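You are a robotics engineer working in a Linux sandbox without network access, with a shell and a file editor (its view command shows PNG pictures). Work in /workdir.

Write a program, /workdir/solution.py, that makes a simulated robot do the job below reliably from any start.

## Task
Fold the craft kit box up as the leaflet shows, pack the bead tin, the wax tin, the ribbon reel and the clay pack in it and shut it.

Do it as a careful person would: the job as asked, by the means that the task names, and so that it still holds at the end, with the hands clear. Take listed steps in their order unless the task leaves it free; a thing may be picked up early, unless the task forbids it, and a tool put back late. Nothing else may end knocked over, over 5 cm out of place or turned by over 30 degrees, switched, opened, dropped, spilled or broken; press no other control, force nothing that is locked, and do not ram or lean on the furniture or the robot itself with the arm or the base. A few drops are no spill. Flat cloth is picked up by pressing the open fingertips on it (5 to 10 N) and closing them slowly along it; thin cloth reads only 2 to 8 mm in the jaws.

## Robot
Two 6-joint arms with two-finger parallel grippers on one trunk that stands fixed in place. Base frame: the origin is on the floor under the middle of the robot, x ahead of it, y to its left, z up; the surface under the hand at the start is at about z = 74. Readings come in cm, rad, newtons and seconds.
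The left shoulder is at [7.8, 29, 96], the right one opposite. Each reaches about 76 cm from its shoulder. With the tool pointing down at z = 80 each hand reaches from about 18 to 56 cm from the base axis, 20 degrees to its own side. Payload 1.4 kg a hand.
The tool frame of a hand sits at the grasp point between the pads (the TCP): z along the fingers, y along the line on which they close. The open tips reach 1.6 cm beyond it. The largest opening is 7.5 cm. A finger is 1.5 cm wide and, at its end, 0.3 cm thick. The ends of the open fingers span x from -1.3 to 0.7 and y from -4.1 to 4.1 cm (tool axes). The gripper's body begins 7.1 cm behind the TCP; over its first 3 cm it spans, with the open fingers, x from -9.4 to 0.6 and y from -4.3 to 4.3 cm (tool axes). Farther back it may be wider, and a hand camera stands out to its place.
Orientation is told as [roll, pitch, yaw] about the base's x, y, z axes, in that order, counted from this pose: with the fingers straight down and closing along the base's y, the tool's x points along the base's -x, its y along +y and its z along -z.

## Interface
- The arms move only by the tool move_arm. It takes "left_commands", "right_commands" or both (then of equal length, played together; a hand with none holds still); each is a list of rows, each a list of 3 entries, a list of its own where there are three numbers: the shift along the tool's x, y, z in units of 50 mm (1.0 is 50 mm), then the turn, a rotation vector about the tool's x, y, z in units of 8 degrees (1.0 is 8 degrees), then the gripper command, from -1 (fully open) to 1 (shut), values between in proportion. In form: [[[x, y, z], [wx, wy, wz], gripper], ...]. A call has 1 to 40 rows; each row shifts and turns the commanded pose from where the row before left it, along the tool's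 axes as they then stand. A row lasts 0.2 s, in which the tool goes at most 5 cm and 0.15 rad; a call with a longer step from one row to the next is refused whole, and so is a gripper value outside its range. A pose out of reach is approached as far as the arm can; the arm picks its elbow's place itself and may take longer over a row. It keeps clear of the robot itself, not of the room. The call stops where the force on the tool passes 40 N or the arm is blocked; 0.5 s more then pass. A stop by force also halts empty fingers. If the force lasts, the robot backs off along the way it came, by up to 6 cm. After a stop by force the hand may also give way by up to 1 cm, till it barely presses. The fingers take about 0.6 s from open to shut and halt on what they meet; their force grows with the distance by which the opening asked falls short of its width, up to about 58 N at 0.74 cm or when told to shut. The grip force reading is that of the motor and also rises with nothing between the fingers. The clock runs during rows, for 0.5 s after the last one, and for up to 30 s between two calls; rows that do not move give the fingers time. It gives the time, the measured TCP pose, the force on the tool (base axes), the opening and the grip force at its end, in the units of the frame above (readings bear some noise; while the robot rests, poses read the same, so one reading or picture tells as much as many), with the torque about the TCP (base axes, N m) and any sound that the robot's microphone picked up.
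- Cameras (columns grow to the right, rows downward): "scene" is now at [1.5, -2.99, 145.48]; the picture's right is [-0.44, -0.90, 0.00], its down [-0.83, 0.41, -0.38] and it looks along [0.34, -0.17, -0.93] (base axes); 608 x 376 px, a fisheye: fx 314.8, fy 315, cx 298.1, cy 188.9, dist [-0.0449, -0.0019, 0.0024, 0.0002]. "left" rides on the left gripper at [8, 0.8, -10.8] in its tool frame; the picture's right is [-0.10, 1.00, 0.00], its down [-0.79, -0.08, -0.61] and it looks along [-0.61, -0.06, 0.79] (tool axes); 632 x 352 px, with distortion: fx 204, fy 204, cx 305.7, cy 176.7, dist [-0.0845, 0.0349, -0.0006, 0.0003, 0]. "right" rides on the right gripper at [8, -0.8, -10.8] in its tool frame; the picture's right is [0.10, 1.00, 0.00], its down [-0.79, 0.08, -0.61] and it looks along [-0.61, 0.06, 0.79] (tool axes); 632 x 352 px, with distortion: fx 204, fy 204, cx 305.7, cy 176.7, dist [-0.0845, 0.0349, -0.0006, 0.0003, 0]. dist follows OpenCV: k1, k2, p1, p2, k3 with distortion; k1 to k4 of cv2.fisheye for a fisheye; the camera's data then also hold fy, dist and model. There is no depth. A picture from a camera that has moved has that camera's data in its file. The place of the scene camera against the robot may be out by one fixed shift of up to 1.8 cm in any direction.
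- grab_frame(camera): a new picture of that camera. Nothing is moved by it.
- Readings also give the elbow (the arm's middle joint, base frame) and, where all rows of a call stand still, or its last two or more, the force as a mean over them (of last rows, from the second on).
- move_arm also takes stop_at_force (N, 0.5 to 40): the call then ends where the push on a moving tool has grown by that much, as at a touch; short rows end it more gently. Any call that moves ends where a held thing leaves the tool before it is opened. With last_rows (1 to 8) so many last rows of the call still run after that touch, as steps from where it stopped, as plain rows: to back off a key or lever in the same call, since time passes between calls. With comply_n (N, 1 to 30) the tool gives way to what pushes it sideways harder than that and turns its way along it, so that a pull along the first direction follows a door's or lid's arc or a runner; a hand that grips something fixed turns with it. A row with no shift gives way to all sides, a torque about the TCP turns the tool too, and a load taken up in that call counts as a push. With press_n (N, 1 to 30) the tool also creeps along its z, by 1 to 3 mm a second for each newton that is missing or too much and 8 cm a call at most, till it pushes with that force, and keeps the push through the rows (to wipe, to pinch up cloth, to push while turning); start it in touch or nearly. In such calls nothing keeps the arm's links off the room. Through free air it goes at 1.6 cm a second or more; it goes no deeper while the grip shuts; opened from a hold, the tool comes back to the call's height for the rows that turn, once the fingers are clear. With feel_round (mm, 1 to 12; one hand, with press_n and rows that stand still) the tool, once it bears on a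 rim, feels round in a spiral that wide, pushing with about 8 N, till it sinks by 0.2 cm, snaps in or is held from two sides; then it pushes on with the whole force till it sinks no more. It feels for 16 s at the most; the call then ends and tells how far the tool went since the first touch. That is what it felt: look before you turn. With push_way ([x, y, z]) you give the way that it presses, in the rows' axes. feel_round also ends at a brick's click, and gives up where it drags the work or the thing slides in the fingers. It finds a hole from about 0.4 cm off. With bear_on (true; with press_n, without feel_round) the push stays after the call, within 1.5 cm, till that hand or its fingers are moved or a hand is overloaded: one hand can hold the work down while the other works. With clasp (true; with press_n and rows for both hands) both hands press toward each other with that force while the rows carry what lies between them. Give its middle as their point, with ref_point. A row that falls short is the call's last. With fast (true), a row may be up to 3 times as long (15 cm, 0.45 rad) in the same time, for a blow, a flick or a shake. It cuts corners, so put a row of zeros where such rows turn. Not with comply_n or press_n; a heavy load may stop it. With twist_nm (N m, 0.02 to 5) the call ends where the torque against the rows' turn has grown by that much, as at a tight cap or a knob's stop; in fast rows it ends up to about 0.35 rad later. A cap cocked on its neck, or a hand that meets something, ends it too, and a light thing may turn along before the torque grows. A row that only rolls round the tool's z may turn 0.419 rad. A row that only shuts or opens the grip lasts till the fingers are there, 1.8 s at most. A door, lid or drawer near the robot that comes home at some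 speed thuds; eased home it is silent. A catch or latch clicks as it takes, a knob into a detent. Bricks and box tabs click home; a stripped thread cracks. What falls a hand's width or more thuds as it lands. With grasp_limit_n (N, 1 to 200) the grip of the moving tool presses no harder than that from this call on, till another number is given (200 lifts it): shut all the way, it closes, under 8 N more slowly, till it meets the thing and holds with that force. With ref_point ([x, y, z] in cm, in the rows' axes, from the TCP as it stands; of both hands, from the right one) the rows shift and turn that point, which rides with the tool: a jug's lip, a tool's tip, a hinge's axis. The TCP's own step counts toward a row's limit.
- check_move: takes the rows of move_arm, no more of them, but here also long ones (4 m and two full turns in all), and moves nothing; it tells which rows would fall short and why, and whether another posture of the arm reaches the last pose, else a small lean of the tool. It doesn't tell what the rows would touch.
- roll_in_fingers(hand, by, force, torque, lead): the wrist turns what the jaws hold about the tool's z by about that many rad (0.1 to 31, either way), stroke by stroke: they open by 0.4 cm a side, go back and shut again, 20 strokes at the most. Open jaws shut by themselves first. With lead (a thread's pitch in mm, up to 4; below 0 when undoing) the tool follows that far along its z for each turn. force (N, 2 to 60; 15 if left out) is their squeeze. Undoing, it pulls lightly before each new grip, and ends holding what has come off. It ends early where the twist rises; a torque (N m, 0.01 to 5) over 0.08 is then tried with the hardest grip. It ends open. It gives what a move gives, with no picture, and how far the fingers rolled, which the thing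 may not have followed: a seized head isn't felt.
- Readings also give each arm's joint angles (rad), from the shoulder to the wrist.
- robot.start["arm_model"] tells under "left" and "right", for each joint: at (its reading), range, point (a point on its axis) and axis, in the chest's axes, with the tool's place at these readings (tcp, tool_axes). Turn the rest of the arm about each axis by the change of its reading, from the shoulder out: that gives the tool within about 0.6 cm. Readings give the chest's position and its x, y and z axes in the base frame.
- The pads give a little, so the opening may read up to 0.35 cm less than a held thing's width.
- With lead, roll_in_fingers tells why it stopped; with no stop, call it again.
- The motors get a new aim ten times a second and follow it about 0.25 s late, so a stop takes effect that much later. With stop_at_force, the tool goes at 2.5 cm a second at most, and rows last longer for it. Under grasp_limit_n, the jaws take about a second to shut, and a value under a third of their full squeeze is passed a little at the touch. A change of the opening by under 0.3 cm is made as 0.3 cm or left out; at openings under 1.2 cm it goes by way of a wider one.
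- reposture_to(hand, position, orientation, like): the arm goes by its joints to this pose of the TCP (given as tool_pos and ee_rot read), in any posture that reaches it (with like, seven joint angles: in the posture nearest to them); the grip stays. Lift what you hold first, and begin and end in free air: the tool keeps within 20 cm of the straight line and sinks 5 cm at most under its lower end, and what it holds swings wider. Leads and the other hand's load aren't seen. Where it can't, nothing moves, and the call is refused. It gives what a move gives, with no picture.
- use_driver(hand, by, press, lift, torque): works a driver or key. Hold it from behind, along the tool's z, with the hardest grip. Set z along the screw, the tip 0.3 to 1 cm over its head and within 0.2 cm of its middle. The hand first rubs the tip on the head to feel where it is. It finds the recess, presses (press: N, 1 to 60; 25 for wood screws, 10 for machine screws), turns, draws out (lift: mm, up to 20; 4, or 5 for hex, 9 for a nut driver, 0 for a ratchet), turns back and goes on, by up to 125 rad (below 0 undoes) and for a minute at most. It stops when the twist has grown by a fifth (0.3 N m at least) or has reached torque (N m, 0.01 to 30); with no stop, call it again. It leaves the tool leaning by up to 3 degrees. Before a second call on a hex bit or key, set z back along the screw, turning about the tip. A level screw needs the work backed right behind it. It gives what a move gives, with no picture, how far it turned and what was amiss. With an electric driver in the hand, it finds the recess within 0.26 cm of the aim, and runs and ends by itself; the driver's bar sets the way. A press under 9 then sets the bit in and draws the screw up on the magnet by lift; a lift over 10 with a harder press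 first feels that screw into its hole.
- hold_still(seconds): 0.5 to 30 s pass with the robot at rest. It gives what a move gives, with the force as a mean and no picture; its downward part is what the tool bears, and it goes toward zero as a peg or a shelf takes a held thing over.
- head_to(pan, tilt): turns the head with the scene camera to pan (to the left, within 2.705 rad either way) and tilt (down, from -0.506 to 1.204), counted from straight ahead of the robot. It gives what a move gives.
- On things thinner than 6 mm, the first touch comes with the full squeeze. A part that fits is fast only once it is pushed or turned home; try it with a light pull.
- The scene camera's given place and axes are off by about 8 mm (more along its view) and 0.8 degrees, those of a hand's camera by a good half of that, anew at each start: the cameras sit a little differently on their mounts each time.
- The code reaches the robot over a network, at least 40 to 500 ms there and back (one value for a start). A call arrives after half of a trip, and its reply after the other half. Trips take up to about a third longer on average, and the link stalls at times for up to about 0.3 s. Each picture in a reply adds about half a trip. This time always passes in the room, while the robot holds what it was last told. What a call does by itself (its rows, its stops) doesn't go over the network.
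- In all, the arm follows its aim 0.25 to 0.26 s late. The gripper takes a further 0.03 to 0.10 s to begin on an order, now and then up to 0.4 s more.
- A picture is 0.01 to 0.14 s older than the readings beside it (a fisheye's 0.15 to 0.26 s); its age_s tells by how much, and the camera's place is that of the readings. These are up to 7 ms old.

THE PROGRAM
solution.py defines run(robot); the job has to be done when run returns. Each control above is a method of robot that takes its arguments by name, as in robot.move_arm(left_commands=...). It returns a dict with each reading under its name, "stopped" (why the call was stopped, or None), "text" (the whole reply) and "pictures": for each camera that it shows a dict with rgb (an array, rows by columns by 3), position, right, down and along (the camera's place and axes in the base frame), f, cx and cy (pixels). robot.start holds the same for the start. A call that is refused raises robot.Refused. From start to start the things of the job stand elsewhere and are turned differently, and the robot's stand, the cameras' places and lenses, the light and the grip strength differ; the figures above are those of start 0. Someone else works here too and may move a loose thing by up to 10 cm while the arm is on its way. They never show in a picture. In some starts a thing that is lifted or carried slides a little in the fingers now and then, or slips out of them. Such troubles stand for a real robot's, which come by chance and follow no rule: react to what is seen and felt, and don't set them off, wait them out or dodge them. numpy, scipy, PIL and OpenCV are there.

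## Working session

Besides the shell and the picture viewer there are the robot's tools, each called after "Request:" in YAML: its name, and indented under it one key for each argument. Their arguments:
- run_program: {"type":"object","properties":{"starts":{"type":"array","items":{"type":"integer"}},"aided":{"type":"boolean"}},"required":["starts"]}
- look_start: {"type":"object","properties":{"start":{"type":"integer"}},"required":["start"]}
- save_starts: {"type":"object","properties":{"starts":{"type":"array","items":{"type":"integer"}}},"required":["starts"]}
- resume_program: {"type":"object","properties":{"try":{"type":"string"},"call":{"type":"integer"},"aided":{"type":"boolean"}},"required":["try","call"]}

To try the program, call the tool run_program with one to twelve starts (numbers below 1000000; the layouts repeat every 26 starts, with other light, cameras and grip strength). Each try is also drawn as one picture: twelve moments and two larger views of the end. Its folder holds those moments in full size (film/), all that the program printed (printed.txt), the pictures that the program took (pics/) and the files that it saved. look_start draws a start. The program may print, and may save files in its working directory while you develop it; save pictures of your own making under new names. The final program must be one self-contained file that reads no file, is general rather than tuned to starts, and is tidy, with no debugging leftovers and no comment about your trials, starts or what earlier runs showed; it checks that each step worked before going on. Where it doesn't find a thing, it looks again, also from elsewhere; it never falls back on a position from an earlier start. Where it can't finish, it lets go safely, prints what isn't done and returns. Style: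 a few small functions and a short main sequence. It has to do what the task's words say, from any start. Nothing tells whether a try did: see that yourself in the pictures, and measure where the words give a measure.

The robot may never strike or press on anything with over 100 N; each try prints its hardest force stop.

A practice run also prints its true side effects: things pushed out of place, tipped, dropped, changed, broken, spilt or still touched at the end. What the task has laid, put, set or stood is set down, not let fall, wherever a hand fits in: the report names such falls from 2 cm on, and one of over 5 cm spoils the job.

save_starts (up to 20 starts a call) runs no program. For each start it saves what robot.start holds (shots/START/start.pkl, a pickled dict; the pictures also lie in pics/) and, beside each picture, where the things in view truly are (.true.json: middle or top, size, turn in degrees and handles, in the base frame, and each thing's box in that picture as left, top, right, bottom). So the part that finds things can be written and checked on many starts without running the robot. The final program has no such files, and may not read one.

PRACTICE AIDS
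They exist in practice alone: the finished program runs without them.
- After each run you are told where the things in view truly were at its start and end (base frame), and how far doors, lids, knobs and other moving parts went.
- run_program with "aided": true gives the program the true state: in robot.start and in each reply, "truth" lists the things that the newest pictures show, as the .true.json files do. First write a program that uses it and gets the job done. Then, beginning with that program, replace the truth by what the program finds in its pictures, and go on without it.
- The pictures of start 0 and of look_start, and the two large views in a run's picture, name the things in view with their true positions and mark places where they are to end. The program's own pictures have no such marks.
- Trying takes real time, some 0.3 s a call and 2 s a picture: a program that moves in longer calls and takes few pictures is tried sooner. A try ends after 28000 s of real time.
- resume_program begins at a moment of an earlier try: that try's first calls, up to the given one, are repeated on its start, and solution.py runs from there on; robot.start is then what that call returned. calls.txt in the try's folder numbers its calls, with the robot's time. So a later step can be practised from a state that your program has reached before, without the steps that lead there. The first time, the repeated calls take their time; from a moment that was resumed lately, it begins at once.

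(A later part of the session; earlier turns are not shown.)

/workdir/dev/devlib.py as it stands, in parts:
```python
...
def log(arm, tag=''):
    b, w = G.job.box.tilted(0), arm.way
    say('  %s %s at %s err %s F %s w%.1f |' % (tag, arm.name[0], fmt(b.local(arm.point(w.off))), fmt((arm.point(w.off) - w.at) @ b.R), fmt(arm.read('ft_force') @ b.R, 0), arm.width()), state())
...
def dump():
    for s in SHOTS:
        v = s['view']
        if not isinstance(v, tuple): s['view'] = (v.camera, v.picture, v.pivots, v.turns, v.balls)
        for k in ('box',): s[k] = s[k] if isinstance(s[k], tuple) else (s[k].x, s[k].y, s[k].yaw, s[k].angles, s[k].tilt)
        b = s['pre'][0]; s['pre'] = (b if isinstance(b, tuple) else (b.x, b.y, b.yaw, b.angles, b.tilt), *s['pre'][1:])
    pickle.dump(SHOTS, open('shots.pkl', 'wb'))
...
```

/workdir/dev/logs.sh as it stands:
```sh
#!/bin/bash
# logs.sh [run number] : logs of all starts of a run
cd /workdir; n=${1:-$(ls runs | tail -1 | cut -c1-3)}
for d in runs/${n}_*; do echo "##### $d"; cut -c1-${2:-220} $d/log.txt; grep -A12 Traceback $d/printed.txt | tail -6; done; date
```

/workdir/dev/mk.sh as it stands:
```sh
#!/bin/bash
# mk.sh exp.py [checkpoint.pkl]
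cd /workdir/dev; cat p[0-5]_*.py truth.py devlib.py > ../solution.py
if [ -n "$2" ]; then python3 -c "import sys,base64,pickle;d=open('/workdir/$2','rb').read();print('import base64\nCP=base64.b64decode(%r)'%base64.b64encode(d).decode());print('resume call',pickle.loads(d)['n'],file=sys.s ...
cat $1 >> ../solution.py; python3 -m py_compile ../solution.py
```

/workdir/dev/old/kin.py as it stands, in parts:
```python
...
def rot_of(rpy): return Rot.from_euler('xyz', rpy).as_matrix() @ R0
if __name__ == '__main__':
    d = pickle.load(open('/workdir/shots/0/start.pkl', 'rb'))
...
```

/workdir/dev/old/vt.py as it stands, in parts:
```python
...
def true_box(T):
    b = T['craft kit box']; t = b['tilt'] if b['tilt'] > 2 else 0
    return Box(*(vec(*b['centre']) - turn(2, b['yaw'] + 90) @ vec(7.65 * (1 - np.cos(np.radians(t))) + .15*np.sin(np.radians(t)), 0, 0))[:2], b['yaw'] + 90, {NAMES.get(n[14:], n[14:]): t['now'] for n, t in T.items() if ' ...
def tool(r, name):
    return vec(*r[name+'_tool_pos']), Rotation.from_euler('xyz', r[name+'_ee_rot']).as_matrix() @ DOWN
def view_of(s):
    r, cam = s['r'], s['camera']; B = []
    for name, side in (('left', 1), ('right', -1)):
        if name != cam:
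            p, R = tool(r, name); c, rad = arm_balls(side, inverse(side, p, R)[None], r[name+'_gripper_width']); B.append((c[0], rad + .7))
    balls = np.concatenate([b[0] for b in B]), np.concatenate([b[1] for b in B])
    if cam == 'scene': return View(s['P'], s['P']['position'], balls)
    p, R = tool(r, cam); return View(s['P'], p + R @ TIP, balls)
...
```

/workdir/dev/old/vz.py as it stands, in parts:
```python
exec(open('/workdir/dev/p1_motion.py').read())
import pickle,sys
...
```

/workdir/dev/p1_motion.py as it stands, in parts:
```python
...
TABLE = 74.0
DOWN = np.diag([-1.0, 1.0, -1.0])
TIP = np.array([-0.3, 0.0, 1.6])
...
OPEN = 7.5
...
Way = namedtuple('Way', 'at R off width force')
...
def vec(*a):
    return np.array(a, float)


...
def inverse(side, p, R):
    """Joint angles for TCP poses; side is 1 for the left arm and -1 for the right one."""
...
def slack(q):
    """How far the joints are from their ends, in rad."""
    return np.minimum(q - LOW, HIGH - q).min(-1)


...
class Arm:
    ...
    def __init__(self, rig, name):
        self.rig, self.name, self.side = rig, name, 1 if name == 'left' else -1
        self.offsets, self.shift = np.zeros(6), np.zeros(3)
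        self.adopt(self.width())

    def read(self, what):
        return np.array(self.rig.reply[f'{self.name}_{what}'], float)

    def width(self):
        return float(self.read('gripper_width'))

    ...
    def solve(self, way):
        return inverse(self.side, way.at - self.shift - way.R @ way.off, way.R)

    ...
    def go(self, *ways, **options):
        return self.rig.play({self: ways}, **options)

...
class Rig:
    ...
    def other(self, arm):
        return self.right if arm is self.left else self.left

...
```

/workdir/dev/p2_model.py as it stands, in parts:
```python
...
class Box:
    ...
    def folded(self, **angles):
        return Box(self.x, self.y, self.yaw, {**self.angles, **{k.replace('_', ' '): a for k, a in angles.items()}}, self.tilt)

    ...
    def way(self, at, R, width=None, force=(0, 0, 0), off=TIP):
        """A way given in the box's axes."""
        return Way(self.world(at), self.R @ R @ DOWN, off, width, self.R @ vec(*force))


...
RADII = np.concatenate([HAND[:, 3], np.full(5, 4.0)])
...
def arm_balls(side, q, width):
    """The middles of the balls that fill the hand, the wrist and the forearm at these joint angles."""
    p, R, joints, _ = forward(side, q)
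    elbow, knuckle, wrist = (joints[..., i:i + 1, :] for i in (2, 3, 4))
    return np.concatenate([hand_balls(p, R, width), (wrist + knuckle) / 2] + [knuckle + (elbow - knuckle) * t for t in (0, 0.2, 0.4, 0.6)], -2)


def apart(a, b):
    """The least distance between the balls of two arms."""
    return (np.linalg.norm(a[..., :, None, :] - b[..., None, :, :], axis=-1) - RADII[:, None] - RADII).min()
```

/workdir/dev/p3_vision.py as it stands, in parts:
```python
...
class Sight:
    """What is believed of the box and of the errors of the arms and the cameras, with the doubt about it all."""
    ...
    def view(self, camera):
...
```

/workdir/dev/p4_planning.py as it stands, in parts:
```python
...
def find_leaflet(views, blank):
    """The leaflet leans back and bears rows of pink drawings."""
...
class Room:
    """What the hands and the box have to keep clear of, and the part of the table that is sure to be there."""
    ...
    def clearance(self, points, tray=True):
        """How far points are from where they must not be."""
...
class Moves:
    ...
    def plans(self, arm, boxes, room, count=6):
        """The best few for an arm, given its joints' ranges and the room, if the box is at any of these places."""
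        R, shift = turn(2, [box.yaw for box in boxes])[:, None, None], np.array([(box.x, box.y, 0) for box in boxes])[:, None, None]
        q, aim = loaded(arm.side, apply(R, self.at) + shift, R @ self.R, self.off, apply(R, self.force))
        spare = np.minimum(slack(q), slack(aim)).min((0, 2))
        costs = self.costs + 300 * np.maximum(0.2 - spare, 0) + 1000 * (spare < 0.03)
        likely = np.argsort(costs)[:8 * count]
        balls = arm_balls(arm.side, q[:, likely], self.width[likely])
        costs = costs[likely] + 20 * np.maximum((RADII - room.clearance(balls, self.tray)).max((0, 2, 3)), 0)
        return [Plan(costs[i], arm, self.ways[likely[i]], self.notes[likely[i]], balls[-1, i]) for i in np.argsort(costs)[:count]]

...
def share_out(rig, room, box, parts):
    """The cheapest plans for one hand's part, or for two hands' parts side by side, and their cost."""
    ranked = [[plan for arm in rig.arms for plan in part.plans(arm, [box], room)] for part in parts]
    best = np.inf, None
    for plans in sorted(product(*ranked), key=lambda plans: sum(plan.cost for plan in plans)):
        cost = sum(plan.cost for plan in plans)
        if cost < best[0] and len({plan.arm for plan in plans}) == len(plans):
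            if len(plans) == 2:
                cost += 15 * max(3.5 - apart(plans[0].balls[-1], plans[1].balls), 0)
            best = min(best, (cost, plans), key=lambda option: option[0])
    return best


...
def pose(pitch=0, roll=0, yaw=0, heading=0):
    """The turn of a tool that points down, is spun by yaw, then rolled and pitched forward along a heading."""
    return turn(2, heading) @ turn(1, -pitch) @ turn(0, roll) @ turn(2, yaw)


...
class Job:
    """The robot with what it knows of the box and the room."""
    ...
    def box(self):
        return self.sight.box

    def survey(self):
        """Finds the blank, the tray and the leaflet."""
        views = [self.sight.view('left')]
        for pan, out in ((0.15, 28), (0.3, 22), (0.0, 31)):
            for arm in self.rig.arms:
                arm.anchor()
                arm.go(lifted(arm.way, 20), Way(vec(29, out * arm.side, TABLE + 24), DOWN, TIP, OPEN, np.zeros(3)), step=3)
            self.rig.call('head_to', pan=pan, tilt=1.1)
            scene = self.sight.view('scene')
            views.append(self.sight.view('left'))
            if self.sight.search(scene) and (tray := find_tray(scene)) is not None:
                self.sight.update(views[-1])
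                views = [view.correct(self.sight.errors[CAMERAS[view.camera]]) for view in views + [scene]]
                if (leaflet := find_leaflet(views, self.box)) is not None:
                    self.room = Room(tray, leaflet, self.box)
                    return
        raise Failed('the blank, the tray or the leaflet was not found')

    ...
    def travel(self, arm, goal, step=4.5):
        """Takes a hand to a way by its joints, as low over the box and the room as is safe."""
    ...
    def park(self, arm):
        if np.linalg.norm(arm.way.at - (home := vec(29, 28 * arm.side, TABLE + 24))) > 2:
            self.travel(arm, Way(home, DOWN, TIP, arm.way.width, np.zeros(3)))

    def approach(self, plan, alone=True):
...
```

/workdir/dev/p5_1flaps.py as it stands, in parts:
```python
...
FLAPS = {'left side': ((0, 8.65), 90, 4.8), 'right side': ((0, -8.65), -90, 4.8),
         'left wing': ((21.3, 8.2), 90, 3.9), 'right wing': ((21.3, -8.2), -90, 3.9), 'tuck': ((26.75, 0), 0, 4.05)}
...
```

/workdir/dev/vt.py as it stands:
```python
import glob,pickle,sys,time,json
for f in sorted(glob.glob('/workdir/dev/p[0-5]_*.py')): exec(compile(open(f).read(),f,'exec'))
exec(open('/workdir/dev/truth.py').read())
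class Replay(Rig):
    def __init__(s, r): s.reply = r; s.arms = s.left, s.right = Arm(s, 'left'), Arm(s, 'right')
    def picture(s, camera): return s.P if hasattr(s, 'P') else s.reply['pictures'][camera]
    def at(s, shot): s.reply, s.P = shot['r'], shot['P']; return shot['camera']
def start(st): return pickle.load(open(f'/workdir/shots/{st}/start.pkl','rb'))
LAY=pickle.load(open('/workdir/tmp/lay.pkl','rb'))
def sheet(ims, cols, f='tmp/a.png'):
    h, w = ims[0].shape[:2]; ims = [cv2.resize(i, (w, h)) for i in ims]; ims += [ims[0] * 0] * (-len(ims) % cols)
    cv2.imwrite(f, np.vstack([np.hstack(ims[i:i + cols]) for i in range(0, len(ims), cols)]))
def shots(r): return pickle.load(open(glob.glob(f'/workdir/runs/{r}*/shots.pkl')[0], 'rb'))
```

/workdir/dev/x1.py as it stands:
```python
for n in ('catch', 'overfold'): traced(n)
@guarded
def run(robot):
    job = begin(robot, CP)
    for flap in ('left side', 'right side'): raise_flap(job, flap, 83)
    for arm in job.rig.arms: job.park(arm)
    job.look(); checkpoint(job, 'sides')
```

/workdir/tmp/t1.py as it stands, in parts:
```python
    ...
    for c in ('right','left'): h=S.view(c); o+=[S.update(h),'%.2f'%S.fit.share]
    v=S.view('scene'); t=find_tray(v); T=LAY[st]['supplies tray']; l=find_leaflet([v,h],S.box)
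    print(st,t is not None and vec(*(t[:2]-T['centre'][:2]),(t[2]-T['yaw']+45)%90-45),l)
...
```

```bash
cd /workdir; cat > dev/mock.py <<'E'
# dry run without the simulator: python3 dev/mock.py "<python statements using job>" starts...
exec(open('/workdir/dev/vt.py').read())
import traceback
class Fake:
    class Refused(Exception): pass
    def __init__(s, st):
        s.start = start(st); s.r = {k: v for k, v in s.start.items() if k != 'pictures'}; s.calls = s.rows = 0; s.least = 9; s.worst = {}
        s.pose = {n: (vec(*s.r[n + '_tool_pos']), Rotation.from_euler('xyz', s.r[n + '_ee_rot']).as_matrix() @ DOWN) for n in ('left', 'right')}
    def out(s):
        for n, (p, R) in s.pose.items(): s.r[n + '_tool_pos'], s.r[n + '_ee_rot'] = p, Rotation.from_matrix(R @ DOWN).as_euler('xyz')
        s.calls += 1; s.r['time_s'] += .9; return dict(s.r)
    def note(s, k, v):
        if v < s.worst.get(k, (99,))[0]: s.worst[k] = (round(float(v), 2), s.tag)
    def move_arm(s, left_commands=None, right_commands=None, **o):
        assert not (left_commands and right_commands) or len(left_commands) == len(right_commands)
        for i in range(len(left_commands or right_commands)):
            for n, rows in (('left', left_commands), ('right', right_commands)):
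                if not rows: continue
                assert 1 <= len(rows) <= 40
                d, w, g = rows[i]; assert np.linalg.norm(d) <= 1 and np.linalg.norm(w) * np.radians(8) <= .15 and -1 <= g <= 1
                p, R = s.pose[n]; s.pose[n] = p + R @ vec(*d) * 5, R @ Rotation.from_rotvec(vec(*w) * np.radians(8)).as_matrix()
                s.r[n + '_gripper_width'] = max((1 - g) / 2 * OPEN, s.thick)
                s.note('slack', slack(inverse(1 if n == 'left' else -1, *s.pose[n])))
            balls = [arm_balls(sd, inverse(sd, *s.pose[n]), s.r[n + '_gripper_width']) for n, sd in (('left', 1), ('right', -1))]
            s.note('apart', apart(*balls)); s.note('room', min((s.room.clearance(b, False) - RADII).min() for b in balls))
            s.rows += 1; s.r['time_s'] += .2
        return s.out()
    thick = .3; tag = ''
    def reposture_to(s, hand, position, orientation): s.pose[hand] = vec(*position), Rotation.from_euler('xyz', orientation).as_matrix() @ DOWN; return s.out()
    def head_to(s, **k): return s.out()
    def hold_still(s, **k): return s.out()
def mock_look(s, *arms, guesses=({},), scene=True):
    s.looks += len(arms) + scene; g = guesses[-1]
    s.sight.box = s.box.folded(**{k: min(a, s.box.angles[k.replace('_', ' ')] + 50) if k in FLAPS else a for k, a in g.items()})
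Job.look = mock_look
_sl, _ar = Job.slide, Job.arrange
def sl(s, plan, goal): s.notes.append('>%s%.0f(%d,%d,%d)' % (plan.arm.name[0], plan.cost, goal.x, goal.y, goal.yaw)); s.rig.robot.tag = 'slide'; _sl(s, plan, goal)
def ar(s, *a, **k):
    t = time.time(); n = sys._getframe(1).f_code.co_name; p = _ar(s, *a, **k); s.rig.robot.tag = n; s.slow = max(s.slow, time.time() - t)
    s.notes.append('+'.join('%s%.0f' % (x.arm.name[0], x.cost) for x in p)); return p
Job.slide, Job.arrange = sl, ar
def mock(st, **angles):
    T = LAY[st]; f = Fake(st); job = Job(f); job.notes, job.looks, job.slow = [], 0, 0
    job.sight.box = true_box(T).folded(**angles); t = T['supplies tray']; l = [v for k, v in T.items() if 'leaflet' in k or 'stand' in k]
    f.room = job.room = Room(vec(*t['centre'][:2], t['yaw'] % 90), LEAF[st], true_box(T))
    for arm in job.rig.arms: arm.go(Way(vec(29, 28 * arm.side, TABLE + 24), DOWN, TIP, OPEN, np.zeros(3)), step=3)
    f.worst = {}; return job
LEAF = pickle.load(open('/workdir/tmp/leaf.pkl', 'rb'))
if __name__ == '__main__' and len(sys.argv) > 1:
    for st in map(int, sys.argv[2:] or range(26)):
        job = mock(st); f = job.rig.robot; t = time.time(); b = job.box
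        try: exec(sys.argv[1])
        except Failed as e: job.notes.append('FAILED %s' % e)
        print(st, '(%d,%d,%d)' % (b.x, b.y, b.yaw), *job.notes, '| c%d t%d p%d cpu%d/%d' % (f.calls, f.r['time_s'], job.looks, time.time() - t, job.slow), *['%s%s' % (k, v) for k, v in f.worst.items() if v[0] < {'slack': .02, 'apart': 1.5, 'room': -2}[k]], flush=True)
E
python3 - <<'E'
import pickle
L=pickle.load(open('/workdir/tmp/lay.pkl','rb'))
print([k for k in L[0] if 'craft' not in k]); 
for k in L[0]:
    if 'leaf' in k: print(L[0][k])
print([s for s in L if not any('leaf' in k for k in L[s])])
E
cat runs/048_start0/log.txt
```

```text
['bead tin', 'wax tin', 'ribbon reel', 'clay pack', 'supplies tray']
[0, 1, 2, 3, 4, 5, 6, 7, 8, 9, 10, 11, 12, 13, 14, 15, 16, 17, 18, 19, 20, 21, 22, 23, 24, 25]
room [ 52.3 -17.8  80.4] [50.1 57.9 -5.3] [37.7 16.8 y-8] 
end real 9
```

```bash
cd /workdir; cat > tmp/leaf.py <<'E'
exec(open('/workdir/dev/vt.py').read())
out={}
for st in range(26):
    r=start(st); rig=Replay(r); s=Sight(rig); b=true_box(LAY[st])
    views=[s.view('left'), s.view('scene')]
    l=find_leaflet(views,b); out[st]=l
    print(st,None if l is None else l, end=' | ')
pickle.dump(out,open('tmp/leaf.pkl','wb'))
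E
python3 tmp/leaf.py
```

```text
0 [ 54.   58.4 -10.9] | 1 [20.2 56.5 42.8] | 2 [51.9 51.5 -5.3] | 3 [18.5 60.9 54.1] | 4 [51.9 59.8 -3.1] | 5 [54.5 56.1 -7.8] | 6 [13.5 67.4 35.9] | 7 [55.4 59.1  1.6] | 8 [62.9 58.6 -7.2] | 9 [54.  66.5 19.7] | 10 [61.8 56.2 -7.2] | 11 [55.4 57.5 -5.9] | 12 [ 53.8  47.  -19.4] | 13 [54.  46.1 -3.4] | 14 [19.5 59.2 56.9] | 15 [20.2 58.  45.3] | 16 [57.1 38.5 10.6] | 17 [66.  48.9 10.9] | 18 [ 56.2  52.4 -10.3] | 19 [ 59.6  58.1 -10. ] | 20 [20.  56.1 32.5] | 21 [23.9 59.2 44.1] | 22 [56.9 46.8 -8.1] | 23 [ 50.9  48.6 -10. ] | 24 [61.2 57.2 12.2] | 25 [56.5 59.2  0.9] | 
```

```bash
cd /workdir; cat runs/048_start{1,4,16}/log.txt; python3 - <<'E'
import pickle,numpy as np,re
o=pickle.load(open('/workdir/tmp/leaf.pkl','rb'))
for st in (0,1,4,16):
    l=open(f'/workdir/runs/048_start{st}/log.txt').read(); o[st]=np.array(re.findall(r'\[(.*?)\]',l)[1].split(),float)
pickle.dump(o,open('/workdir/tmp/leaf.pkl','wb'))
E
time python3 dev/mock.py "for flap in ('left side','right side'): raise_flap(job,flap,83)"
```

```text
room [58.2 -0.8 36.6] [19.  58.2 43.4] [33.3 11.1 y43] 
end real 8
room [38.  -9.8 69.2] [54.4 59.4 -5. ] [38.1 19.3 y0] 
end real 11
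room [ 48.8 -19.   49.5] [54.9 58.8  0.3] [36.6 17.3 y-33] 
end real 10
0 (37,16,-8) l2 l2 l2 l2 | c30 t79 p12 cpu0/0
1 (33,11,43) >l0(40,18,33) l2 l2 >l0(37,18,33) l2 l2 | c38 t117 p18 cpu1/0 room(-4.33, 'raise_flap')
2 (34,14,-19) >l0(34,12,-19) l2 l2 l4 l4 | c34 t94 p15 cpu0/0
3 (29,14,48) >l0(37,15,28) l2 l2 l2 l2 | c34 t99 p15 cpu0/0 room(-2.65, 'raise_flap')
4 (38,19,0) l2 l2 l2 l2 | c30 t80 p12 cpu0/0
5 (39,15,9) l2 l2 l2 l2 | c30 t79 p12 cpu0/0
6 (33,18,53) >l0(40,21,43) l2 l2 l2 l2 | c34 t98 p15 cpu0/0 room(-4.86, 'raise_flap')
7 (35,19,-8) l2 l2 l2 l2 | c30 t80 p12 cpu0/0
8 (45,17,-37) l2 l2 l2 l2 | c30 t81 p12 cpu0/0
9 (35,16,2) l2 l2 l2 l2 | c30 t80 p12 cpu0/0
10 (40,20,-33) l4 l4 l2 l2 | c30 t81 p12 cpu0/0
11 (35,20,-13) l8 l8 l2 l2 | c30 t79 p12 cpu0/0
12 (42,11,9) >l0(43,6,-21) l2 l2 >l0(43,9,-21) l2 l2 | c38 t107 p18 cpu0/0
13 (33,12,-1) l2 l2 l2 l2 | c30 t80 p12 cpu0/0 room(-2.85, 'raise_flap')
14 (34,7,69) >l0(40,21,49) l2 l2 l2 l2 | c34 t105 p15 cpu1/0 room(-5.03, 'raise_flap')
15 (39,17,29) l2 l2 l2 l2 | c30 t84 p12 cpu0/0 room(-4.65, 'raise_flap')
16 (36,17,-33) l2 l2 l4 l4 | c30 t80 p12 cpu0/0
17 (40,11,8) l2 l2 l2 l2 | c30 t82 p12 cpu0/0
18 (31,15,-14) l4 l4 l6 l6 | c30 t80 p12 cpu0/0
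19 (48,21,-2) >l0(49,18,-12) l2 l2 l2 l2 | c34 t94 p15 cpu0/0
20 (39,16,59) r10 r10 l2 l2 | c31 t91 p12 cpu0/0 apart(0.13, 'raise_flap')
21 (42,20,38) l2 l2 l2 l2 | c30 t83 p12 cpu0/0 room(-3.0, 'raise_flap')
22 (33,11,5) l4 l4 l2 l2 | c30 t80 p12 cpu0/0 room(-3.15, 'raise_flap')
23 (31,20,-13) >l0(34,9,7) l2 l2 >l0(34,12,-3) l2 l2 | c38 t112 p18 cpu0/0 room(-2.12, 'raise_flap')
24 (40,20,-15) l2 l2 l2 l2 | c30 t80 p12 cpu0/0
25 (29,15,4) l6 l6 l6 l6 | c30 t79 p12 cpu0/0
real	0m18.937s
user	0m15.931s
sys	0m0.326s
```

```bash
cd /workdir; python3 - <<'E'
s=open('dev/mock.py').read()
s=s.replace("s.note('room', min((s.room.clearance(b, False) - RADII).min() for b in balls))","c = np.array([s.room.clearance(b, False) - RADII for b in balls]); i = np.unravel_index(c.argmin(), c.shape); s.note('room', c.min(), i[1], np.array(balls)[i].round())")
s=s.replace("def note(s, k, v):","def note(s, k, v, *more):").replace("(round(float(v), 2), s.tag)","(round(float(v), 2), s.tag, *more)")
open('dev/mock.py','w').write(s)
E
python3 dev/mock.py "for flap in ('left side','right side'): raise_flap(job,flap,83)" 1 3 6 13 14 15 20 22 | cut -d'|' -f2
```

```text
 c38 t117 p18 cpu1/0 room(-4.33, 'raise_flap', 14, array([19., 23., 84.]))
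 c34 t99 p15 cpu0/0 room(-2.65, 'raise_flap', 14, array([21., 22., 84.]))
 c34 t98 p15 cpu0/0 room(-4.86, 'raise_flap', 14, array([19., 22., 84.]))
 c30 t80 p12 cpu0/0 room(-2.85, 'raise_flap', 14, array([20., 14., 83.]))
 c34 t105 p15 cpu0/0 room(-5.03, 'raise_flap', 14, array([18., 24., 85.]))
 c30 t84 p12 cpu0/0 room(-4.65, 'raise_flap', 14, array([19., 23., 84.]))
 c31 t91 p12 cpu0/0 apart(0.13, 'raise_flap')
 c30 t80 p12 cpu0/0 room(-3.15, 'raise_flap', 14, array([20., 13., 82.]))
```

```bash
cd /workdir; python3 - <<'E'
s=open('dev/p4_planning.py').read()
s=s.replace("balls = arm_balls(arm.side, q[:, likely], self.width[likely])","balls = arm_balls(arm.side, np.concatenate([aim, q])[:, likely], self.width[likely])")
s=s.replace("""            if len(plans) == 2:
                cost += 15 * max(3.5 - apart(plans[0].balls[-1], plans[1].balls), 0)
""","""            idle = rig.other(plans[0].arm)
            others = plans[1].balls[:, None] if len(plans) == 2 else arm_balls(idle.side, idle.solve(idle.home), OPEN)
            cost += 15 * max(3.5 - apart(plans[0].balls[-1] if len(plans) == 2 else plans[0].balls, others), 0)
""")
s=s.replace("""        if np.linalg.norm(arm.way.at - (home := vec(29, 28 * arm.side, TABLE + 24))) > 2:
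            self.travel(arm, Way(home, DOWN, TIP, arm.way.width, np.zeros(3)))
""","""        if np.linalg.norm(arm.way.at - arm.home.at) > 2:
            self.travel(arm, arm.home._replace(width=arm.way.width))
""")
s=s.replace("Way(vec(29, out * arm.side, TABLE + 24), DOWN, TIP, OPEN, np.zeros(3))","arm.home._replace(at=vec(29, out * arm.side, TABLE + 24))")
open('dev/p4_planning.py','w').write(s)
s=open('dev/p1_motion.py').read()
s=s.replace("""np.zeros(6), np.zeros(3)
        self.adopt""","""np.zeros(6), np.zeros(3)
        self.home = Way(vec(29, 28 * self.side, TABLE + 24), DOWN, TIP, OPEN, np.zeros(3))
        self.adopt""")
open('dev/p1_motion.py','w').write(s)
E
python3 dev/mock.py "for flap in ('left side','right side'): raise_flap(job,flap,83)" 1 3 6 13 14 15 20 22; dev/mk.sh x1.py
```

```text
1 (33,11,43) >l0(49,27,13) l2 l2 l2 l2 | c34 t95 p15 cpu1/0
3 (29,14,48) >l0(40,18,18) l2 l2 l2 l2 | c34 t96 p15 cpu1/0
6 (33,18,53) >l0(40,21,33) l2 l2 l2 l2 | c34 t96 p15 cpu1/0
13 (33,12,-1) >l0(34,9,-1) l2 l2 l4 l4 | c34 t96 p15 cpu0/0
14 (34,7,69) >l0(43,24,9) l2 l2 l2 l2 | c34 t95 p15 cpu1/0
15 (39,17,29) >l0(43,21,19) l2 l2 l2 l2 | c34 t95 p15 cpu0/0
20 (39,16,59) >l0(43,15,59) r8 r8 >l0(40,15,59) l2 l2 | c40 t123 p18 cpu1/0
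22 (33,11,5) l4 l4 l4 l4 | c30 t80 p12 cpu0/0
```

Request:
run_program:
  starts: [0,1,4,16]
  aided: true

```text
start 0: the program ran to its end; ended at 379 s after 170 calls; force stops 0; side effects: none; picture: runs/049_start0/film.png
truly, at the start (base frame, cm): craft kit box middle [37.7, 16.8, 74.1], turned -98.0 degrees; bead tin middle [58.1, -12.1, 75.3], turned 171.0 degrees; craft kit box inside top [37.9, 16.8, 74.3], turned -98.0 degrees; wax tin middle [48.6, -10.6, 75.3], turned 171.0 degrees; ribbon reel middle [56.5, -21.6, 75.3], turned 171.0 degrees; clay pack middle [47.0, -20.1, 75.3], turned 171.0 degrees; craft kit box front wall middle [27.7, 18.3, 74.1], turned to -0.0 degrees (shut 90.0, open 0.0); craft kit box wall top middle [25.0, 18.6, 74.1], turned to -0.0 degrees (shut 90.0, open 0.0); craft kit box right front ear middle [26.0, 7.3, 74.1], turned to -0.0 degrees (shut 90.0, open 0.0); craft kit box inner wall middle [22.3, 19.0, 74.1], turned to -0.0 degrees (shut 90.0, open 0.0); craft kit box right side middle [36.2, 5.9, 74.1], turned to 0.0 degrees (shut 90.0, open 0.0); supplies tray middle [52.6, -16.1, 74.5], turned 171.0 degrees; craft kit box left front ear middle [29.1, 29.2, 74.1], turned to -0.0 degrees (shut 90.0, open 0.0); craft kit box left side middle [39.3, 27.8, 74.1], turned to 0.0 degrees (shut 90.0, open 0.0); craft kit box back wall middle [47.7, 15.4, 74.1], turned to -0.0 degrees (shut 90.0, open 0.0); craft kit box right back ear middle [46.1, 4.5, 74.1], turned to 0.0 degrees (shut 90.0, open 0.0)
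truly, at the end (base frame, cm): craft kit box middle [39.2, 17.8, 74.2], turned -97.0 degrees; bead tin middle [58.1, -12.1, 75.3], turned 171.0 degrees; craft kit box inside top [39.3, 17.8, 74.3], turned -97.0 degrees; wax tin middle [48.6, -10.6, 75.3], turned 171.0 degrees; ribbon reel middle [56.5, -21.6, 75.3], turned 171.0 degrees; clay pack middle [47.0, -20.1, 75.3], turned 171.0 degrees; craft kit box left side middle [40.3, 26.9, 76.5], turned to 78.1 degrees (shut 90.0, open 0.0); craft kit box left front ear middle [30.1, 28.2, 76.5], turned to -1.3 degrees (shut 90.0, open 0.0); craft kit box left back ear middle [50.2, 25.8, 76.5], turned to -1.3 degrees (shut 90.0, open 0.0); craft kit box front wall middle [29.2, 19.0, 74.2], turned to 0.0 degrees (shut 90.0, open 0.0); craft kit box back wall middle [49.2, 16.6, 74.2], turned to 0.0 degrees (shut 90.0, open 0.0); craft kit box wall top middle [26.4, 19.3, 74.2], turned to -0.0 degrees (shut 90.0, open 0.0); craft kit box inner wall middle [23.8, 19.7, 74.2], turned to -0.0 degrees (shut 90.0, open 0.0); craft kit box left lid wing middle [60.1, 25.4, 74.2], turned to 0.2 degrees (shut 90.0, open 0.0); craft kit box right side middle [37.8, 6.8, 74.2], turned to 0.0 degrees (shut 90.0, open 0.0); craft kit box lid middle [58.6, 15.5, 74.2], turned to -0.0 degrees (shut 90.0, open 0.0)
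truly, parts that move: craft kit box front wall turns from 90 (shut) to 0 (open) degrees: -0 at the start, -0 to 0.3 on the way, 0 at the end; craft kit box wall top turns from 90 (shut) to 0 (open) degrees: -0 at the start, -0 to -0 on the way, -0 at the end; craft kit box right front ear turns from 90 (shut) to 0 (open) degrees: -0 at the start, -0 to 0.1 on the way, 0 at the end; craft kit box inner wall turns from 90 (shut) to 0 (open) degrees: -0 at the start, -0 to -0 on the way, -0 at the end; craft kit box right side turns from 90 (shut) to 0 (open) degrees: 0 at the start, 0 to 0.1 on the way, 0 at the end; craft kit box left front ear turns from 90 (shut) to 0 (open) degrees: -0 at the start, -6.7 to 0.1 on the way, -1.3 at the end; craft kit box left side turns from 90 (shut) to 0 (open) degrees: 0 at the start, 0 to 139.7 on the way, 78.1 at the end; craft kit box back wall turns from 90 (shut) to 0 (open) degrees: -0 at the start, -0 to 0.1 on the way, 0 at the end

start 1: the program ran to its end; ended at 920 s after 530 calls; force stops 2, the hardest at 40 N; side effects: none; picture: runs/049_start1/film.png
truly, at the start (base frame, cm): craft kit box middle [33.3, 11.1, 74.1], turned -47.0 degrees; bead tin middle [58.0, -7.2, 75.3], turned 36.0 degrees; craft kit box inside top [33.4, 11.2, 74.3], turned -47.0 degrees; wax tin middle [65.7, -1.6, 75.3], turned 36.0 degrees; ribbon reel middle [52.3, 0.5, 75.3], turned 36.0 degrees; clay pack middle [60.0, 6.2, 75.3], turned 36.0 degrees; craft kit box left side middle [25.7, 19.2, 74.1], turned to 0.0 degrees (shut 90.0, open 0.0); craft kit box front wall middle [25.9, 4.2, 74.1], turned to -0.0 degrees (shut 90.0, open 0.0); craft kit box back wall middle [40.6, 18.0, 74.1], turned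 to -0.0 degrees (shut 90.0, open 0.0); craft kit box wall top middle [23.9, 2.4, 74.1], turned to -0.0 degrees (shut 90.0, open 0.0); craft kit box left front ear middle [18.2, 12.2, 74.1], turned to -0.0 degrees (shut 90.0, open 0.0); craft kit box left back ear middle [33.1, 26.0, 74.1], turned to 0.0 degrees (shut 90.0, open 0.0); craft kit box right side middle [40.8, 3.0, 74.1], turned to 0.0 degrees (shut 90.0, open 0.0); craft kit box inner wall middle [21.9, 0.5, 74.1], turned to -0.0 degrees (shut 90.0, open 0.0); craft kit box right front ear middle [33.3, -4.0, 74.1], turned to -0.0 degrees (shut 90.0, open 0.0); craft kit box right back ear middle [48.1, 9.8, 74.1], turned to 0.0 degrees (shut 90.0, open 0.0)
truly, at the end (base frame, cm): craft kit box middle [45.5, 37.4, 74.2], turned -64.0 degrees; bead tin middle [58.0, -7.2, 75.3], turned 36.0 degrees; craft kit box inside top [45.6, 37.5, 74.3], turned -64.0 degrees; wax tin middle [65.7, -1.6, 75.3], turned 36.0 degrees; ribbon reel middle [52.3, 0.5, 75.3], turned 36.0 degrees; clay pack middle [60.0, 6.2, 75.3], turned 36.0 degrees; craft kit box right side middle [50.4, 27.5, 74.2], turned to 0.0 degrees (shut 90.0, open 0.0); craft kit box right back ear middle [59.4, 32.0, 74.2], turned to 0.1 degrees (shut 90.0, open 0.0); craft kit box right front ear middle [41.2, 23.0, 74.2], turned to 0.0 degrees (shut 90.0, open 0.0); craft kit box back wall middle [54.5, 41.9, 74.2], turned to -0.0 degrees (shut 90.0, open 0.0); craft kit box front wall middle [36.5, 33.0, 74.2], turned to 0.0 degrees (shut 90.0, open 0.0); craft kit box right lid wing middle [67.8, 37.3, 74.2], turned to 0.0 degrees (shut 90.0, open 0.0); craft kit box wall top middle [34.0, 31.7, 74.2], turned to -0.0 degrees (shut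 90.0, open 0.0); craft kit box left side middle [41.5, 45.6, 76.5], turned to 79.8 degrees (shut 90.0, open 0.0); craft kit box inner wall middle [31.6, 30.5, 74.2], turned to 0.0 degrees (shut 90.0, open 0.0); craft kit box lid middle [63.1, 46.1, 74.1], turned to 0.0 degrees (shut 90.0, open 0.0)
truly, parts that move: craft kit box left side turns from 90 (shut) to 0 (open) degrees: 0 at the start, 0 to 145.4 on the way, 79.8 at the end; craft kit box front wall turns from 90 (shut) to 0 (open) degrees: -0 at the start, -0 to 0.1 on the way, 0 at the end; craft kit box back wall turns from 90 (shut) to 0 (open) degrees: -0 at the start, -0 to 0.1 on the way, -0 at the end; craft kit box wall top turns from 90 (shut) to 0 (open) degrees: -0 at the start, -0 to -0 on the way, -0 at the end; craft kit box left front ear turns from 90 (shut) to 0 (open) degrees: -0 at the start, -22.4 to 0.1 on the way, -9.4 at the end; craft kit box left back ear turns from 90 (shut) to 0 (open) degrees: 0 at the start, -22.4 to 0 on the way, -9.9 at the end; craft kit box right side turns from 90 (shut) to 0 (open) degrees: 0 at the start, 0 to 0.5 on the way, 0 at the end; craft kit box inner wall turns from 90 (shut) to 0 (open) degrees: -0 at the start, -0 to -0 on the way, 0 at the end

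start 4: the program ran to its end; ended at 355 s after 151 calls; force stops 8, the hardest at 52 N; side effects: none; picture: runs/049_start4/film.png
truly, at the start (base frame, cm): craft kit box middle [38.1, 19.3, 74.1], turned -90.0 degrees; bead tin middle [43.5, -5.7, 75.3], turned 161.0 degrees; craft kit box inside top [38.3, 19.3, 74.3], turned -90.0 degrees; wax tin middle [34.5, -2.5, 75.3], turned 161.0 degrees; ribbon reel middle [40.4, -14.7, 75.3], turned 161.0 degrees; clay pack middle [31.3, -11.6, 75.3], turned 161.0 degrees; supplies tray middle [37.4, -8.6, 74.5], turned 161.0 degrees; craft kit box front wall middle [28.1, 19.4, 74.1], turned to -0.0 degrees (shut 90.0, open 0.0); craft kit box wall top middle [25.3, 19.4, 74.1], turned to -0.0 degrees (shut 90.0, open 0.0); craft kit box right front ear middle [27.8, 8.3, 74.1], turned to -0.0 degrees (shut 90.0, open 0.0); craft kit box inner wall middle [22.6, 19.4, 74.1], turned to 0.0 degrees (shut 90.0, open 0.0); craft kit box right side middle [38.1, 8.2, 74.1], turned to 0.0 degrees (shut 90.0, open 0.0); craft kit box left front ear middle [28.0, 30.4, 74.1], turned to -0.0 degrees (shut 90.0, open 0.0); craft kit box left side middle [38.2, 30.3, 74.1], turned to 0.0 degrees (shut 90.0, open 0.0); craft kit box right back ear middle [48.1, 8.1, 74.1], turned to 0.0 degrees (shut 90.0, open 0.0); craft kit box back wall middle [48.2, 19.2, 74.1], turned to -0.0 degrees (shut 90.0, open 0.0)
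truly, at the end (base frame, cm): craft kit box middle [39.4, 21.3, 74.2], turned -93.0 degrees; bead tin middle [43.5, -5.7, 75.3], turned 161.0 degrees; craft kit box inside top [39.6, 21.2, 74.3], turned -93.0 degrees; wax tin middle [34.5, -2.5, 75.3], turned 161.0 degrees; ribbon reel middle [40.4, -14.7, 75.3], turned 161.0 degrees; clay pack middle [31.3, -11.6, 75.3], turned 161.0 degrees; craft kit box left side middle [39.9, 30.2, 76.5], turned to 81.7 degrees (shut 90.0, open 0.0); craft kit box left front ear middle [29.7, 31.4, 76.4], turned to -12.2 degrees (shut 90.0, open 0.0); craft kit box left back ear middle [49.8, 30.3, 76.4], turned to -12.3 degrees (shut 90.0, open 0.0); craft kit box front wall middle [29.3, 21.8, 74.2], turned to 0.0 degrees (shut 90.0, open 0.0); craft kit box wall top middle [26.6, 21.9, 74.2], turned to -0.0 degrees (shut 90.0, open 0.0); craft kit box inner wall middle [23.9, 22.0, 74.2], turned to -0.0 degrees (shut 90.0, open 0.0); craft kit box back wall middle [49.5, 20.7, 74.2], turned to 0.0 degrees (shut 90.0, open 0.0); craft kit box right side middle [38.9, 10.2, 74.2], turned to 0.0 degrees (shut 90.0, open 0.0); craft kit box left lid wing middle [59.8, 30.3, 74.2], turned to 0.0 degrees (shut 90.0, open 0.0); craft kit box right front ear middle [28.6, 10.7, 74.2], turned to 0.0 degrees (shut 90.0, open 0.0)
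truly, parts that move: craft kit box front wall turns from 90 (shut) to 0 (open) degrees: -0 at the start, -0 to 0.1 on the way, 0 at the end; craft kit box wall top turns from 90 (shut) to 0 (open) degrees: -0 at the start, -0 to -0 on the way, -0 at the end; craft kit box right front ear turns from 90 (shut) to 0 (open) degrees: -0 at the start, -0 to 0.1 on the way, 0 at the end; craft kit box inner wall turns from 90 (shut) to 0 (open) degrees: 0 at the start, 0 to 0 on the way, -0 at the end; craft kit box right side turns from 90 (shut) to 0 (open) degrees: 0 at the start, 0 to 0.1 on the way, 0 at the end; craft kit box left front ear turns from 90 (shut) to 0 (open) degrees: -0 at the start, -24.9 to 0.1 on the way, -12.2 at the end; craft kit box left side turns from 90 (shut) to 0 (open) degrees: 0 at the start, 0 to 146.1 on the way, 81.7 at the end; craft kit box right back ear turns from 90 (shut) to 0 (open) degrees: 0 at the start, 0 to 0.1 on the way, 0.1 at the end

start 16: the program ran to its end; ended at 369 s after 171 calls; force stops 1, the hardest at 41 N; side effects: none; picture: runs/049_start16/film.png
truly, at the start (base frame, cm): craft kit box middle [36.6, 17.3, 74.1], turned -123.0 degrees; bead tin middle [53.8, -19.4, 75.3], turned 140.0 degrees; craft kit box inside top [36.8, 17.2, 74.3], turned -123.0 degrees; wax tin middle [46.4, -13.2, 75.3], turned 140.0 degrees; ribbon reel middle [47.6, -26.8, 75.3], turned 140.0 degrees; clay pack middle [40.2, -20.6, 75.3], turned 140.0 degrees; craft kit box right side middle [30.7, 8.0, 74.1], turned to 0.0 degrees (shut 90.0, open 0.0); craft kit box right front ear middle [22.0, 13.5, 74.1], turned to -0.0 degrees (shut 90.0, open 0.0); craft kit box front wall middle [28.1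, 22.8, 74.1], turned to -0.0 degrees (shut 90.0, open 0.0); craft kit box wall top middle [25.8, 24.2, 74.1], turned to -0.0 degrees (shut 90.0, open 0.0); craft kit box right back ear middle [39.1, 2.6, 74.1], turned to 0.0 degrees (shut 90.0, open 0.0); craft kit box back wall middle [45.1, 11.9, 74.1], turned to -0.0 degrees (shut 90.0, open 0.0); craft kit box inner wall middle [23.5, 25.7, 74.1], turned to 0.0 degrees (shut 90.0, open 0.0); craft kit box left side middle [42.6, 26.6, 74.1], turned to 0.0 degrees (shut 90.0, open 0.0); craft kit box left front ear middle [33.9, 32.2, 74.1], turned to -0.0 degrees (shut 90.0, open 0.0); craft kit box left back ear middle [51.0, 21.2, 74.1], turned to 0.0 degrees (shut 90.0, open 0.0)
truly, at the end (base frame, cm): craft kit box middle [37.5, 17.6, 74.2], turned -122.0 degrees; bead tin middle [53.8, -19.4, 75.3], turned 140.0 degrees; craft kit box inside top [37.6, 17.5, 74.3], turned -122.0 degrees; wax tin middle [46.4, -13.2, 75.3], turned 140.0 degrees; ribbon reel middle [47.6, -26.8, 75.3], turned 140.0 degrees; clay pack middle [40.2, -20.6, 75.3], turned 140.0 degrees; craft kit box left front ear middle [33.8, 31.0, 76.5], turned to -6.9 degrees (shut 90.0, open 0.0); craft kit box wall top middle [26.6, 24.4, 74.2], turned to -0.0 degrees (shut 90.0, open 0.0); craft kit box inner wall middle [24.3, 25.8, 74.2], turned to -0.0 degrees (shut 90.0, open 0.0); craft kit box front wall middle [28.9, 22.9, 74.2], turned to 0.1 degrees (shut 90.0, open 0.0); craft kit box left side middle [42.3, 25.3, 76.5], turned to 79.7 degrees (shut 90.0, open 0.0); craft kit box right front ear middle [23.8, 14.2, 76.5], turned to -30.6 degrees (shut 90.0, open 0.0); craft kit box right side middle [32.9, 10.2, 76.6],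 turned to 89.4 degrees (shut 90.0, open 0.0); supplies tray middle [47.0, -20.0, 74.5], turned 140.0 degrees; craft kit box left back ear middle [50.9, 20.3, 76.5], turned to -6.9 degrees (shut 90.0, open 0.0); craft kit box back wall middle [46.0, 12.3, 74.2], turned to -0.0 degrees (shut 90.0, open 0.0)
truly, parts that move: craft kit box right side turns from 90 (shut) to 0 (open) degrees: 0 at the start, 0 to 152.2 on the way, 89.4 at the end; craft kit box right front ear turns from 90 (shut) to 0 (open) degrees: -0 at the start, -46.5 to 0.1 on the way, -30.6 at the end; craft kit box front wall turns from 90 (shut) to 0 (open) degrees: -0 at the start, -0 to 0.3 on the way, 0.1 at the end; craft kit box wall top turns from 90 (shut) to 0 (open) degrees: -0 at the start, -0 to -0 on the way, -0 at the end; craft kit box right back ear turns from 90 (shut) to 0 (open) degrees: 0 at the start, -46.4 to 0.1 on the way, -30.6 at the end; craft kit box back wall turns from 90 (shut) to 0 (open) degrees: -0 at the start, -0 to 0.1 on the way, -0 at the end; craft kit box inner wall turns from 90 (shut) to 0 (open) degrees: 0 at the start, 0 to 0 on the way, -0 at the end; craft kit box left side turns from 90 (shut) to 0 (open) degrees: 0 at the start, 0 to 143.7 on the way, 79.7 at the end
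```

```bash
cd /workdir; dev/logs.sh 049 150
```

```text
##### runs/049_start0
room [ 52.3 -17.7  79.9] [50.1 57.9 -4.7] [37.7 16.8 y-8] 
 catch c19 t35 #4 [37.8 16.1 y-7] LS17
 catch c30 t63 #7 [37.8 15.9 y-7] LS32
   look 10 left False 0.53 -0.8,-1.1,-0.5,-0.0 {}
 catch c41 t88 #10 [37.9 16.5 y-7] LS68
   look 13 left False 0.52 -0.7,-1.1,0.2,-0.0 {}
 catch c52 t114 #13 [38.0 17.4 y-8] LS72
   look 14 left False 0.53 -0.7,-1.1,0.2,-0.0 {}
   look 17 left False 0.47 -0.8,-1.0,-0.1,-0.0 {}
 catch c64 t140 #17 [38.2 18.2 y-8] LS74
   slide l0 37,17,-8 37,15,-8 37,16,-8
   look 21 left False 0.47 -0.8,-1.1,-0.5,-0.0 {}
   look 24 left False 0.40 -0.9,-1.1,0.3,-0.0 {}
 catch c83 t182 #24 [38.4 17.9 y-8] LS77
 catch c94 t207 #27 [38.5 18.8 y-8] 
   slide l0 37,18,-8 37,15,-8 38,16,-7
 catch c112 t248 #33 [38.8 17.9 y-7] 
 catch c123 t272 #36 [38.8 18.8 y-8] 
   slide l0 38,18,-8 37,15,-8 38,16,-7
   look 42 left False 0.53 -1.3,-1.0,-0.0,-0.0 {}
 catch c141 t312 #42 [39.0 17.8 y-7] 
 catch c152 t337 #45 [39.0 18.7 y-8] 
   slide l0 38,18,-8 37,15,-8 38,16,-7
 catch c170 t377 #51 [39.2 17.8 y-7] 
FAILED the left side does not stay up
end real 574
##### runs/049_start1
room [58.3 -0.7 35.4] [19.2 58.5 44.4] [33.3 11.1 y43] 
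   slide l0 33,11,43 37,21,13 36,19,31
   slide l0 36,19,31 49,27,11 47,25,31
   STOP 25 stopped in row 8 (left hand): the force on the tool passed its limit at 40 N (the readings are from after the stop); the
   slide l0 47,25,31 49,27,11 49,26,30
   plans l34(0, -1, 10)
 catch c41 t76 #13 [48.6 26.1 y29] LS20
   slide l0 49,26,30 49,27,10 49,26,29
   slide l0 49,26,29 49,27,9 49,26,29
   slide l0 49,26,29 49,27,9 49,26,29
   plans l36(0, -1, 10)
 catch c73 t138 #25 [48.9 25.9 y29] LS34
   slide l0 49,26,29 49,27,9 49,26,28
   slide l0 49,26,28 49,27,8 49,27,25
   slide l0 49,27,25 49,27,15 49,27,25
   plans l25(-2, -1, 10)
 catch c105 t200 #37 [48.9 27.1 y25] LS68
   slide l0 49,27,25 49,27,15 49,27,25
   slide l0 49,27,25 49,27,15 49,27,25
   slide l0 49,27,25 49,27,15 49,27,25
   plans l29(-2, -1, 10)
 overfold c135 t252 #49 [48.9 27.0 y26] LS78 lfe-8 lbe-8
   slide l0 49,27,26 49,27,16 49,27,25
   STOP 145 stopped in row 8 (left hand): the force on the tool passed its limit at 40 N (the readings are from after the stop); the
   slide l0 49,27,25 49,27,15 49,27,25
   slide l0 49,27,25 49,27,15 49,27,25
   plans l22(-2, -1, 10)
 overfold c166 t306 #61 [49.4 26.8 y26] LS80 lfe-10 lbe-10
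   look 63 scene False 0.09 4.1,-7.5,8.4,-0.0 {}
   look 64 left False 0.50 4.1,-7.5,8.4,-0.0 {}
 catch c178 t331 #65 [45.1 34.3 y17] 
   slide l0 45,34,17 46,30,17 45,34,17
   slide l0 45,34,17 46,30,17 45,34,17
   slide l0 45,34,17 46,30,17 45,34,17
   plans l24(2, 1, 0)
 catch c210 t386 #77 [45.1 34.6 y18] 
   slide l0 45,35,18 46,30,18 45,35,18
   slide l0 45,35,18 46,30,18 45,35,18
   slide l0 45,35,18 46,30,18 45,35,18
   plans l29(2, 1, 0)
 catch c242 t439 #89 [45.1 35.0 y19] 
   slide l0 45,35,19 46,30,19 45,35,19
   slide l0 45,35,19 46,30,19 45,35,19
   slide l0 45,35,19 46,30,19 45,35,19
   plans l37(2, 1, 0)
 catch c274 t493 #101 [45.1 35.5 y21] 
   slide l0 45,35,20 46,30,20 45,36,21
   slide l0 45,36,21 46,30,21 45,36,21
   slide l0 45,36,21 46,30,21 45,36,21
   plans l45(0, 1, 0)
 catch c306 t546 #113 [45.2 35.8 y22] 
   slide l0 45,36,21 46,30,21 45,36,22
   slide l0 45,36,22 46,30,22 45,36,22
   slide l0 45,36,22 46,30,22 45,36,22
   plans l47(0, 1, 0)
 catch c338 t599 #125 [45.2 36.1 y23] 
   slide l0 45,36,22 46,30,22 45,36,23
   slide l0 45,36,23 46,30,23 45,36,23
   slide l0 45,36,23 46,30,23 45,36,23
   plans l47(0, 1, 0)
 catch c370 t652 #137 [45.3 36.4 y23] 
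   slide l0 45,36,23 46,30,23 45,36,23
   slide l0 45,36,23 46,30,23 45,36,23
   slide l0 45,36,23 46,30,23 45,36,23
   plans l49(0, 1, 0)
 catch c402 t705 #149 [45.3 36.7 y24] 
   slide l0 45,37,24 46,30,24 45,37,24
   slide l0 45,37,24 46,30,24 45,37,24
   slide l0 45,37,24 46,30,24 45,37,24
   plans l51(0, 1, 0)
 catch c434 t759 #161 [45.4 36.9 y25] 
   slide l0 45,37,25 46,30,25 45,37,25
   slide l0 45,37,25 46,30,25 45,37,25
   slide l0 45,37,25 46,30,25 45,37,25
   plans l51(0, 1, 0)
 catch c466 t813 #173 [45.5 37.1 y26] 
   slide l0 45,37,25 46,30,25 45,37,26
   slide l0 45,37,26 46,30,26 45,37,26
   slide l0 45,37,26 46,30,26 45,37,26
   plans l51(0, 1, 0)
 catch c498 t865 #185 [45.5 37.2 y26] 
   slide l0 45,37,26 46,30,26 45,37,26
   slide l0 45,37,26 46,30,26 45,37,26
   slide l0 45,37,26 46,30,26 45,37,26
   plans l54(0, 1, 0)
 catch c530 t919 #197 [45.5 37.4 y26] 
FAILED the right side does not stay up
end real 1134
##### runs/049_start16
room [ 48.8 -19.   49.5] [54.8 58.6  0.3] [36.6 17.3 y-33] 
 catch c19 t36 #4 [36.5 16.6 y-31] LS22
 catch c30 t62 #7 [36.4 16.1 y-31] LS37
   look 10 left False 0.46 -0.2,0.2,0.1,-0.0 {}
 catch c41 t88 #10 [36.7 16.4 y-31] LS71
   look 13 left False 0.45 -0.2,0.2,-0.3,-0.0 {}
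 catch c52 t112 #13 [37.1 17.1 y-31] LS73
   STOP 59 stopped in row 1 (left hand): the force on the tool passed its limit at 41 N (the readings are from after the stop); the
 catch c64 t139 #16 [37.1 17.1 y-31] 
 overfold c73 t157 #19 [37.1 16.9 y-31] LS80 lfe-7 lbe-7
 catch c84 t184 #22 [37.3 17.1 y-31] RS23
 catch c95 t211 #25 [37.5 17.4 y-32] RS38
 catch c106 t236 #28 [37.3 17.0 y-31] RS71
   look 31 left False 0.55 -0.3,0.5,-1.3,-0.0 {}
 overfold c115 t254 #31 [37.3 17.1 y-31] RS80 rfe-7 rbe-7
 overfold c124 t273 #34 [37.3 17.2 y-32] RS83 rfe-10 rbe-10
 overfold c133 t291 #37 [37.4 17.3 y-32] RS85
 overfold c142 t309 #40 [37.4 17.3 y-32] rfe-13 rbe-13
 overfold c151 t328 #43 [37.4 17.4 y-32] RS88 rfe-16 rbe-16
 overfold c160 t346 #46 [37.4 17.5 y-32] rfe-20 rbe-20
 overfold c169 t364 #49 [37.5 17.6 y-32] rfe-31 rbe-31
== sides c171 t368 real 587
end real 587
##### runs/049_start4
room [38.1 -9.8 69.8] [54.5 59.5 -5. ] [38.1 19.3 y0] 
 catch c19 t39 #4 [38.1 19.6 y-1] LS23
   STOP 23 stopped in row 1 (left hand): the force on the tool passed its limit at 42 N (the readings are from after the stop); the
 catch c31 t66 #7 [38.1 19.3 y-1] 
   STOP 35 stopped in row 1 (left hand): the force on the tool passed its limit at 43 N (the readings are from after the stop); the
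   STOP 39 stopped in row 1 (left hand): the force on the tool passed its limit at 52 N (the readings are from after the stop); the
   STOP 40 stopped (left hand): the held thing left the tool; the commanded pose is now the measured one
 catch c44 t96 #10 [37.8 18.9 y-2] LS40
   STOP 48 stopped in row 1 (left hand): the force on the tool passed its limit at 42 N (the readings are from after the stop); the
 catch c56 t124 #13 [37.8 19.1 y-2] LS71
 overfold c65 t144 #16 [37.8 19.0 y-2] LS78 lfe-9 lbe-9
 overfold c74 t164 #19 [37.8 18.9 y-2] LS82
   STOP 78 stopped in row 1 (left hand): the force on the tool passed its limit at 43 N (the readings are from after the stop); the
 catch c86 t194 #22 [37.7 19.7 y-2] 
   STOP 90 stopped in row 1 (left hand): the force on the tool passed its limit at 43 N (the readings are from after the stop); the
 catch c98 t224 #25 [37.7 20.4 y-3] lfe-11 lbe-11
   slide l0 38,20,-3 40,18,-3 40,19,-2
 catch c116 t268 #31 [39.5 19.8 y-2] 
   STOP 123 stopped in row 2 (left hand): the force on the tool passed its limit at 46 N (the readings are from after the stop); the
 catch c128 t298 #34 [39.4 20.5 y-2] 
   STOP 132 stopped in row 1 (left hand): the force on the tool passed its limit at 40 N (the readings are from after the stop); the
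 catch c140 t324 #37 [39.4 20.6 y-2] 
   plans l8(2, -1, 10)
 catch c151 t352 #40 [39.4 21.3 y-3] 
FAILED the left side does not stay up
end real 531
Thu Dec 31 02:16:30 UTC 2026
```

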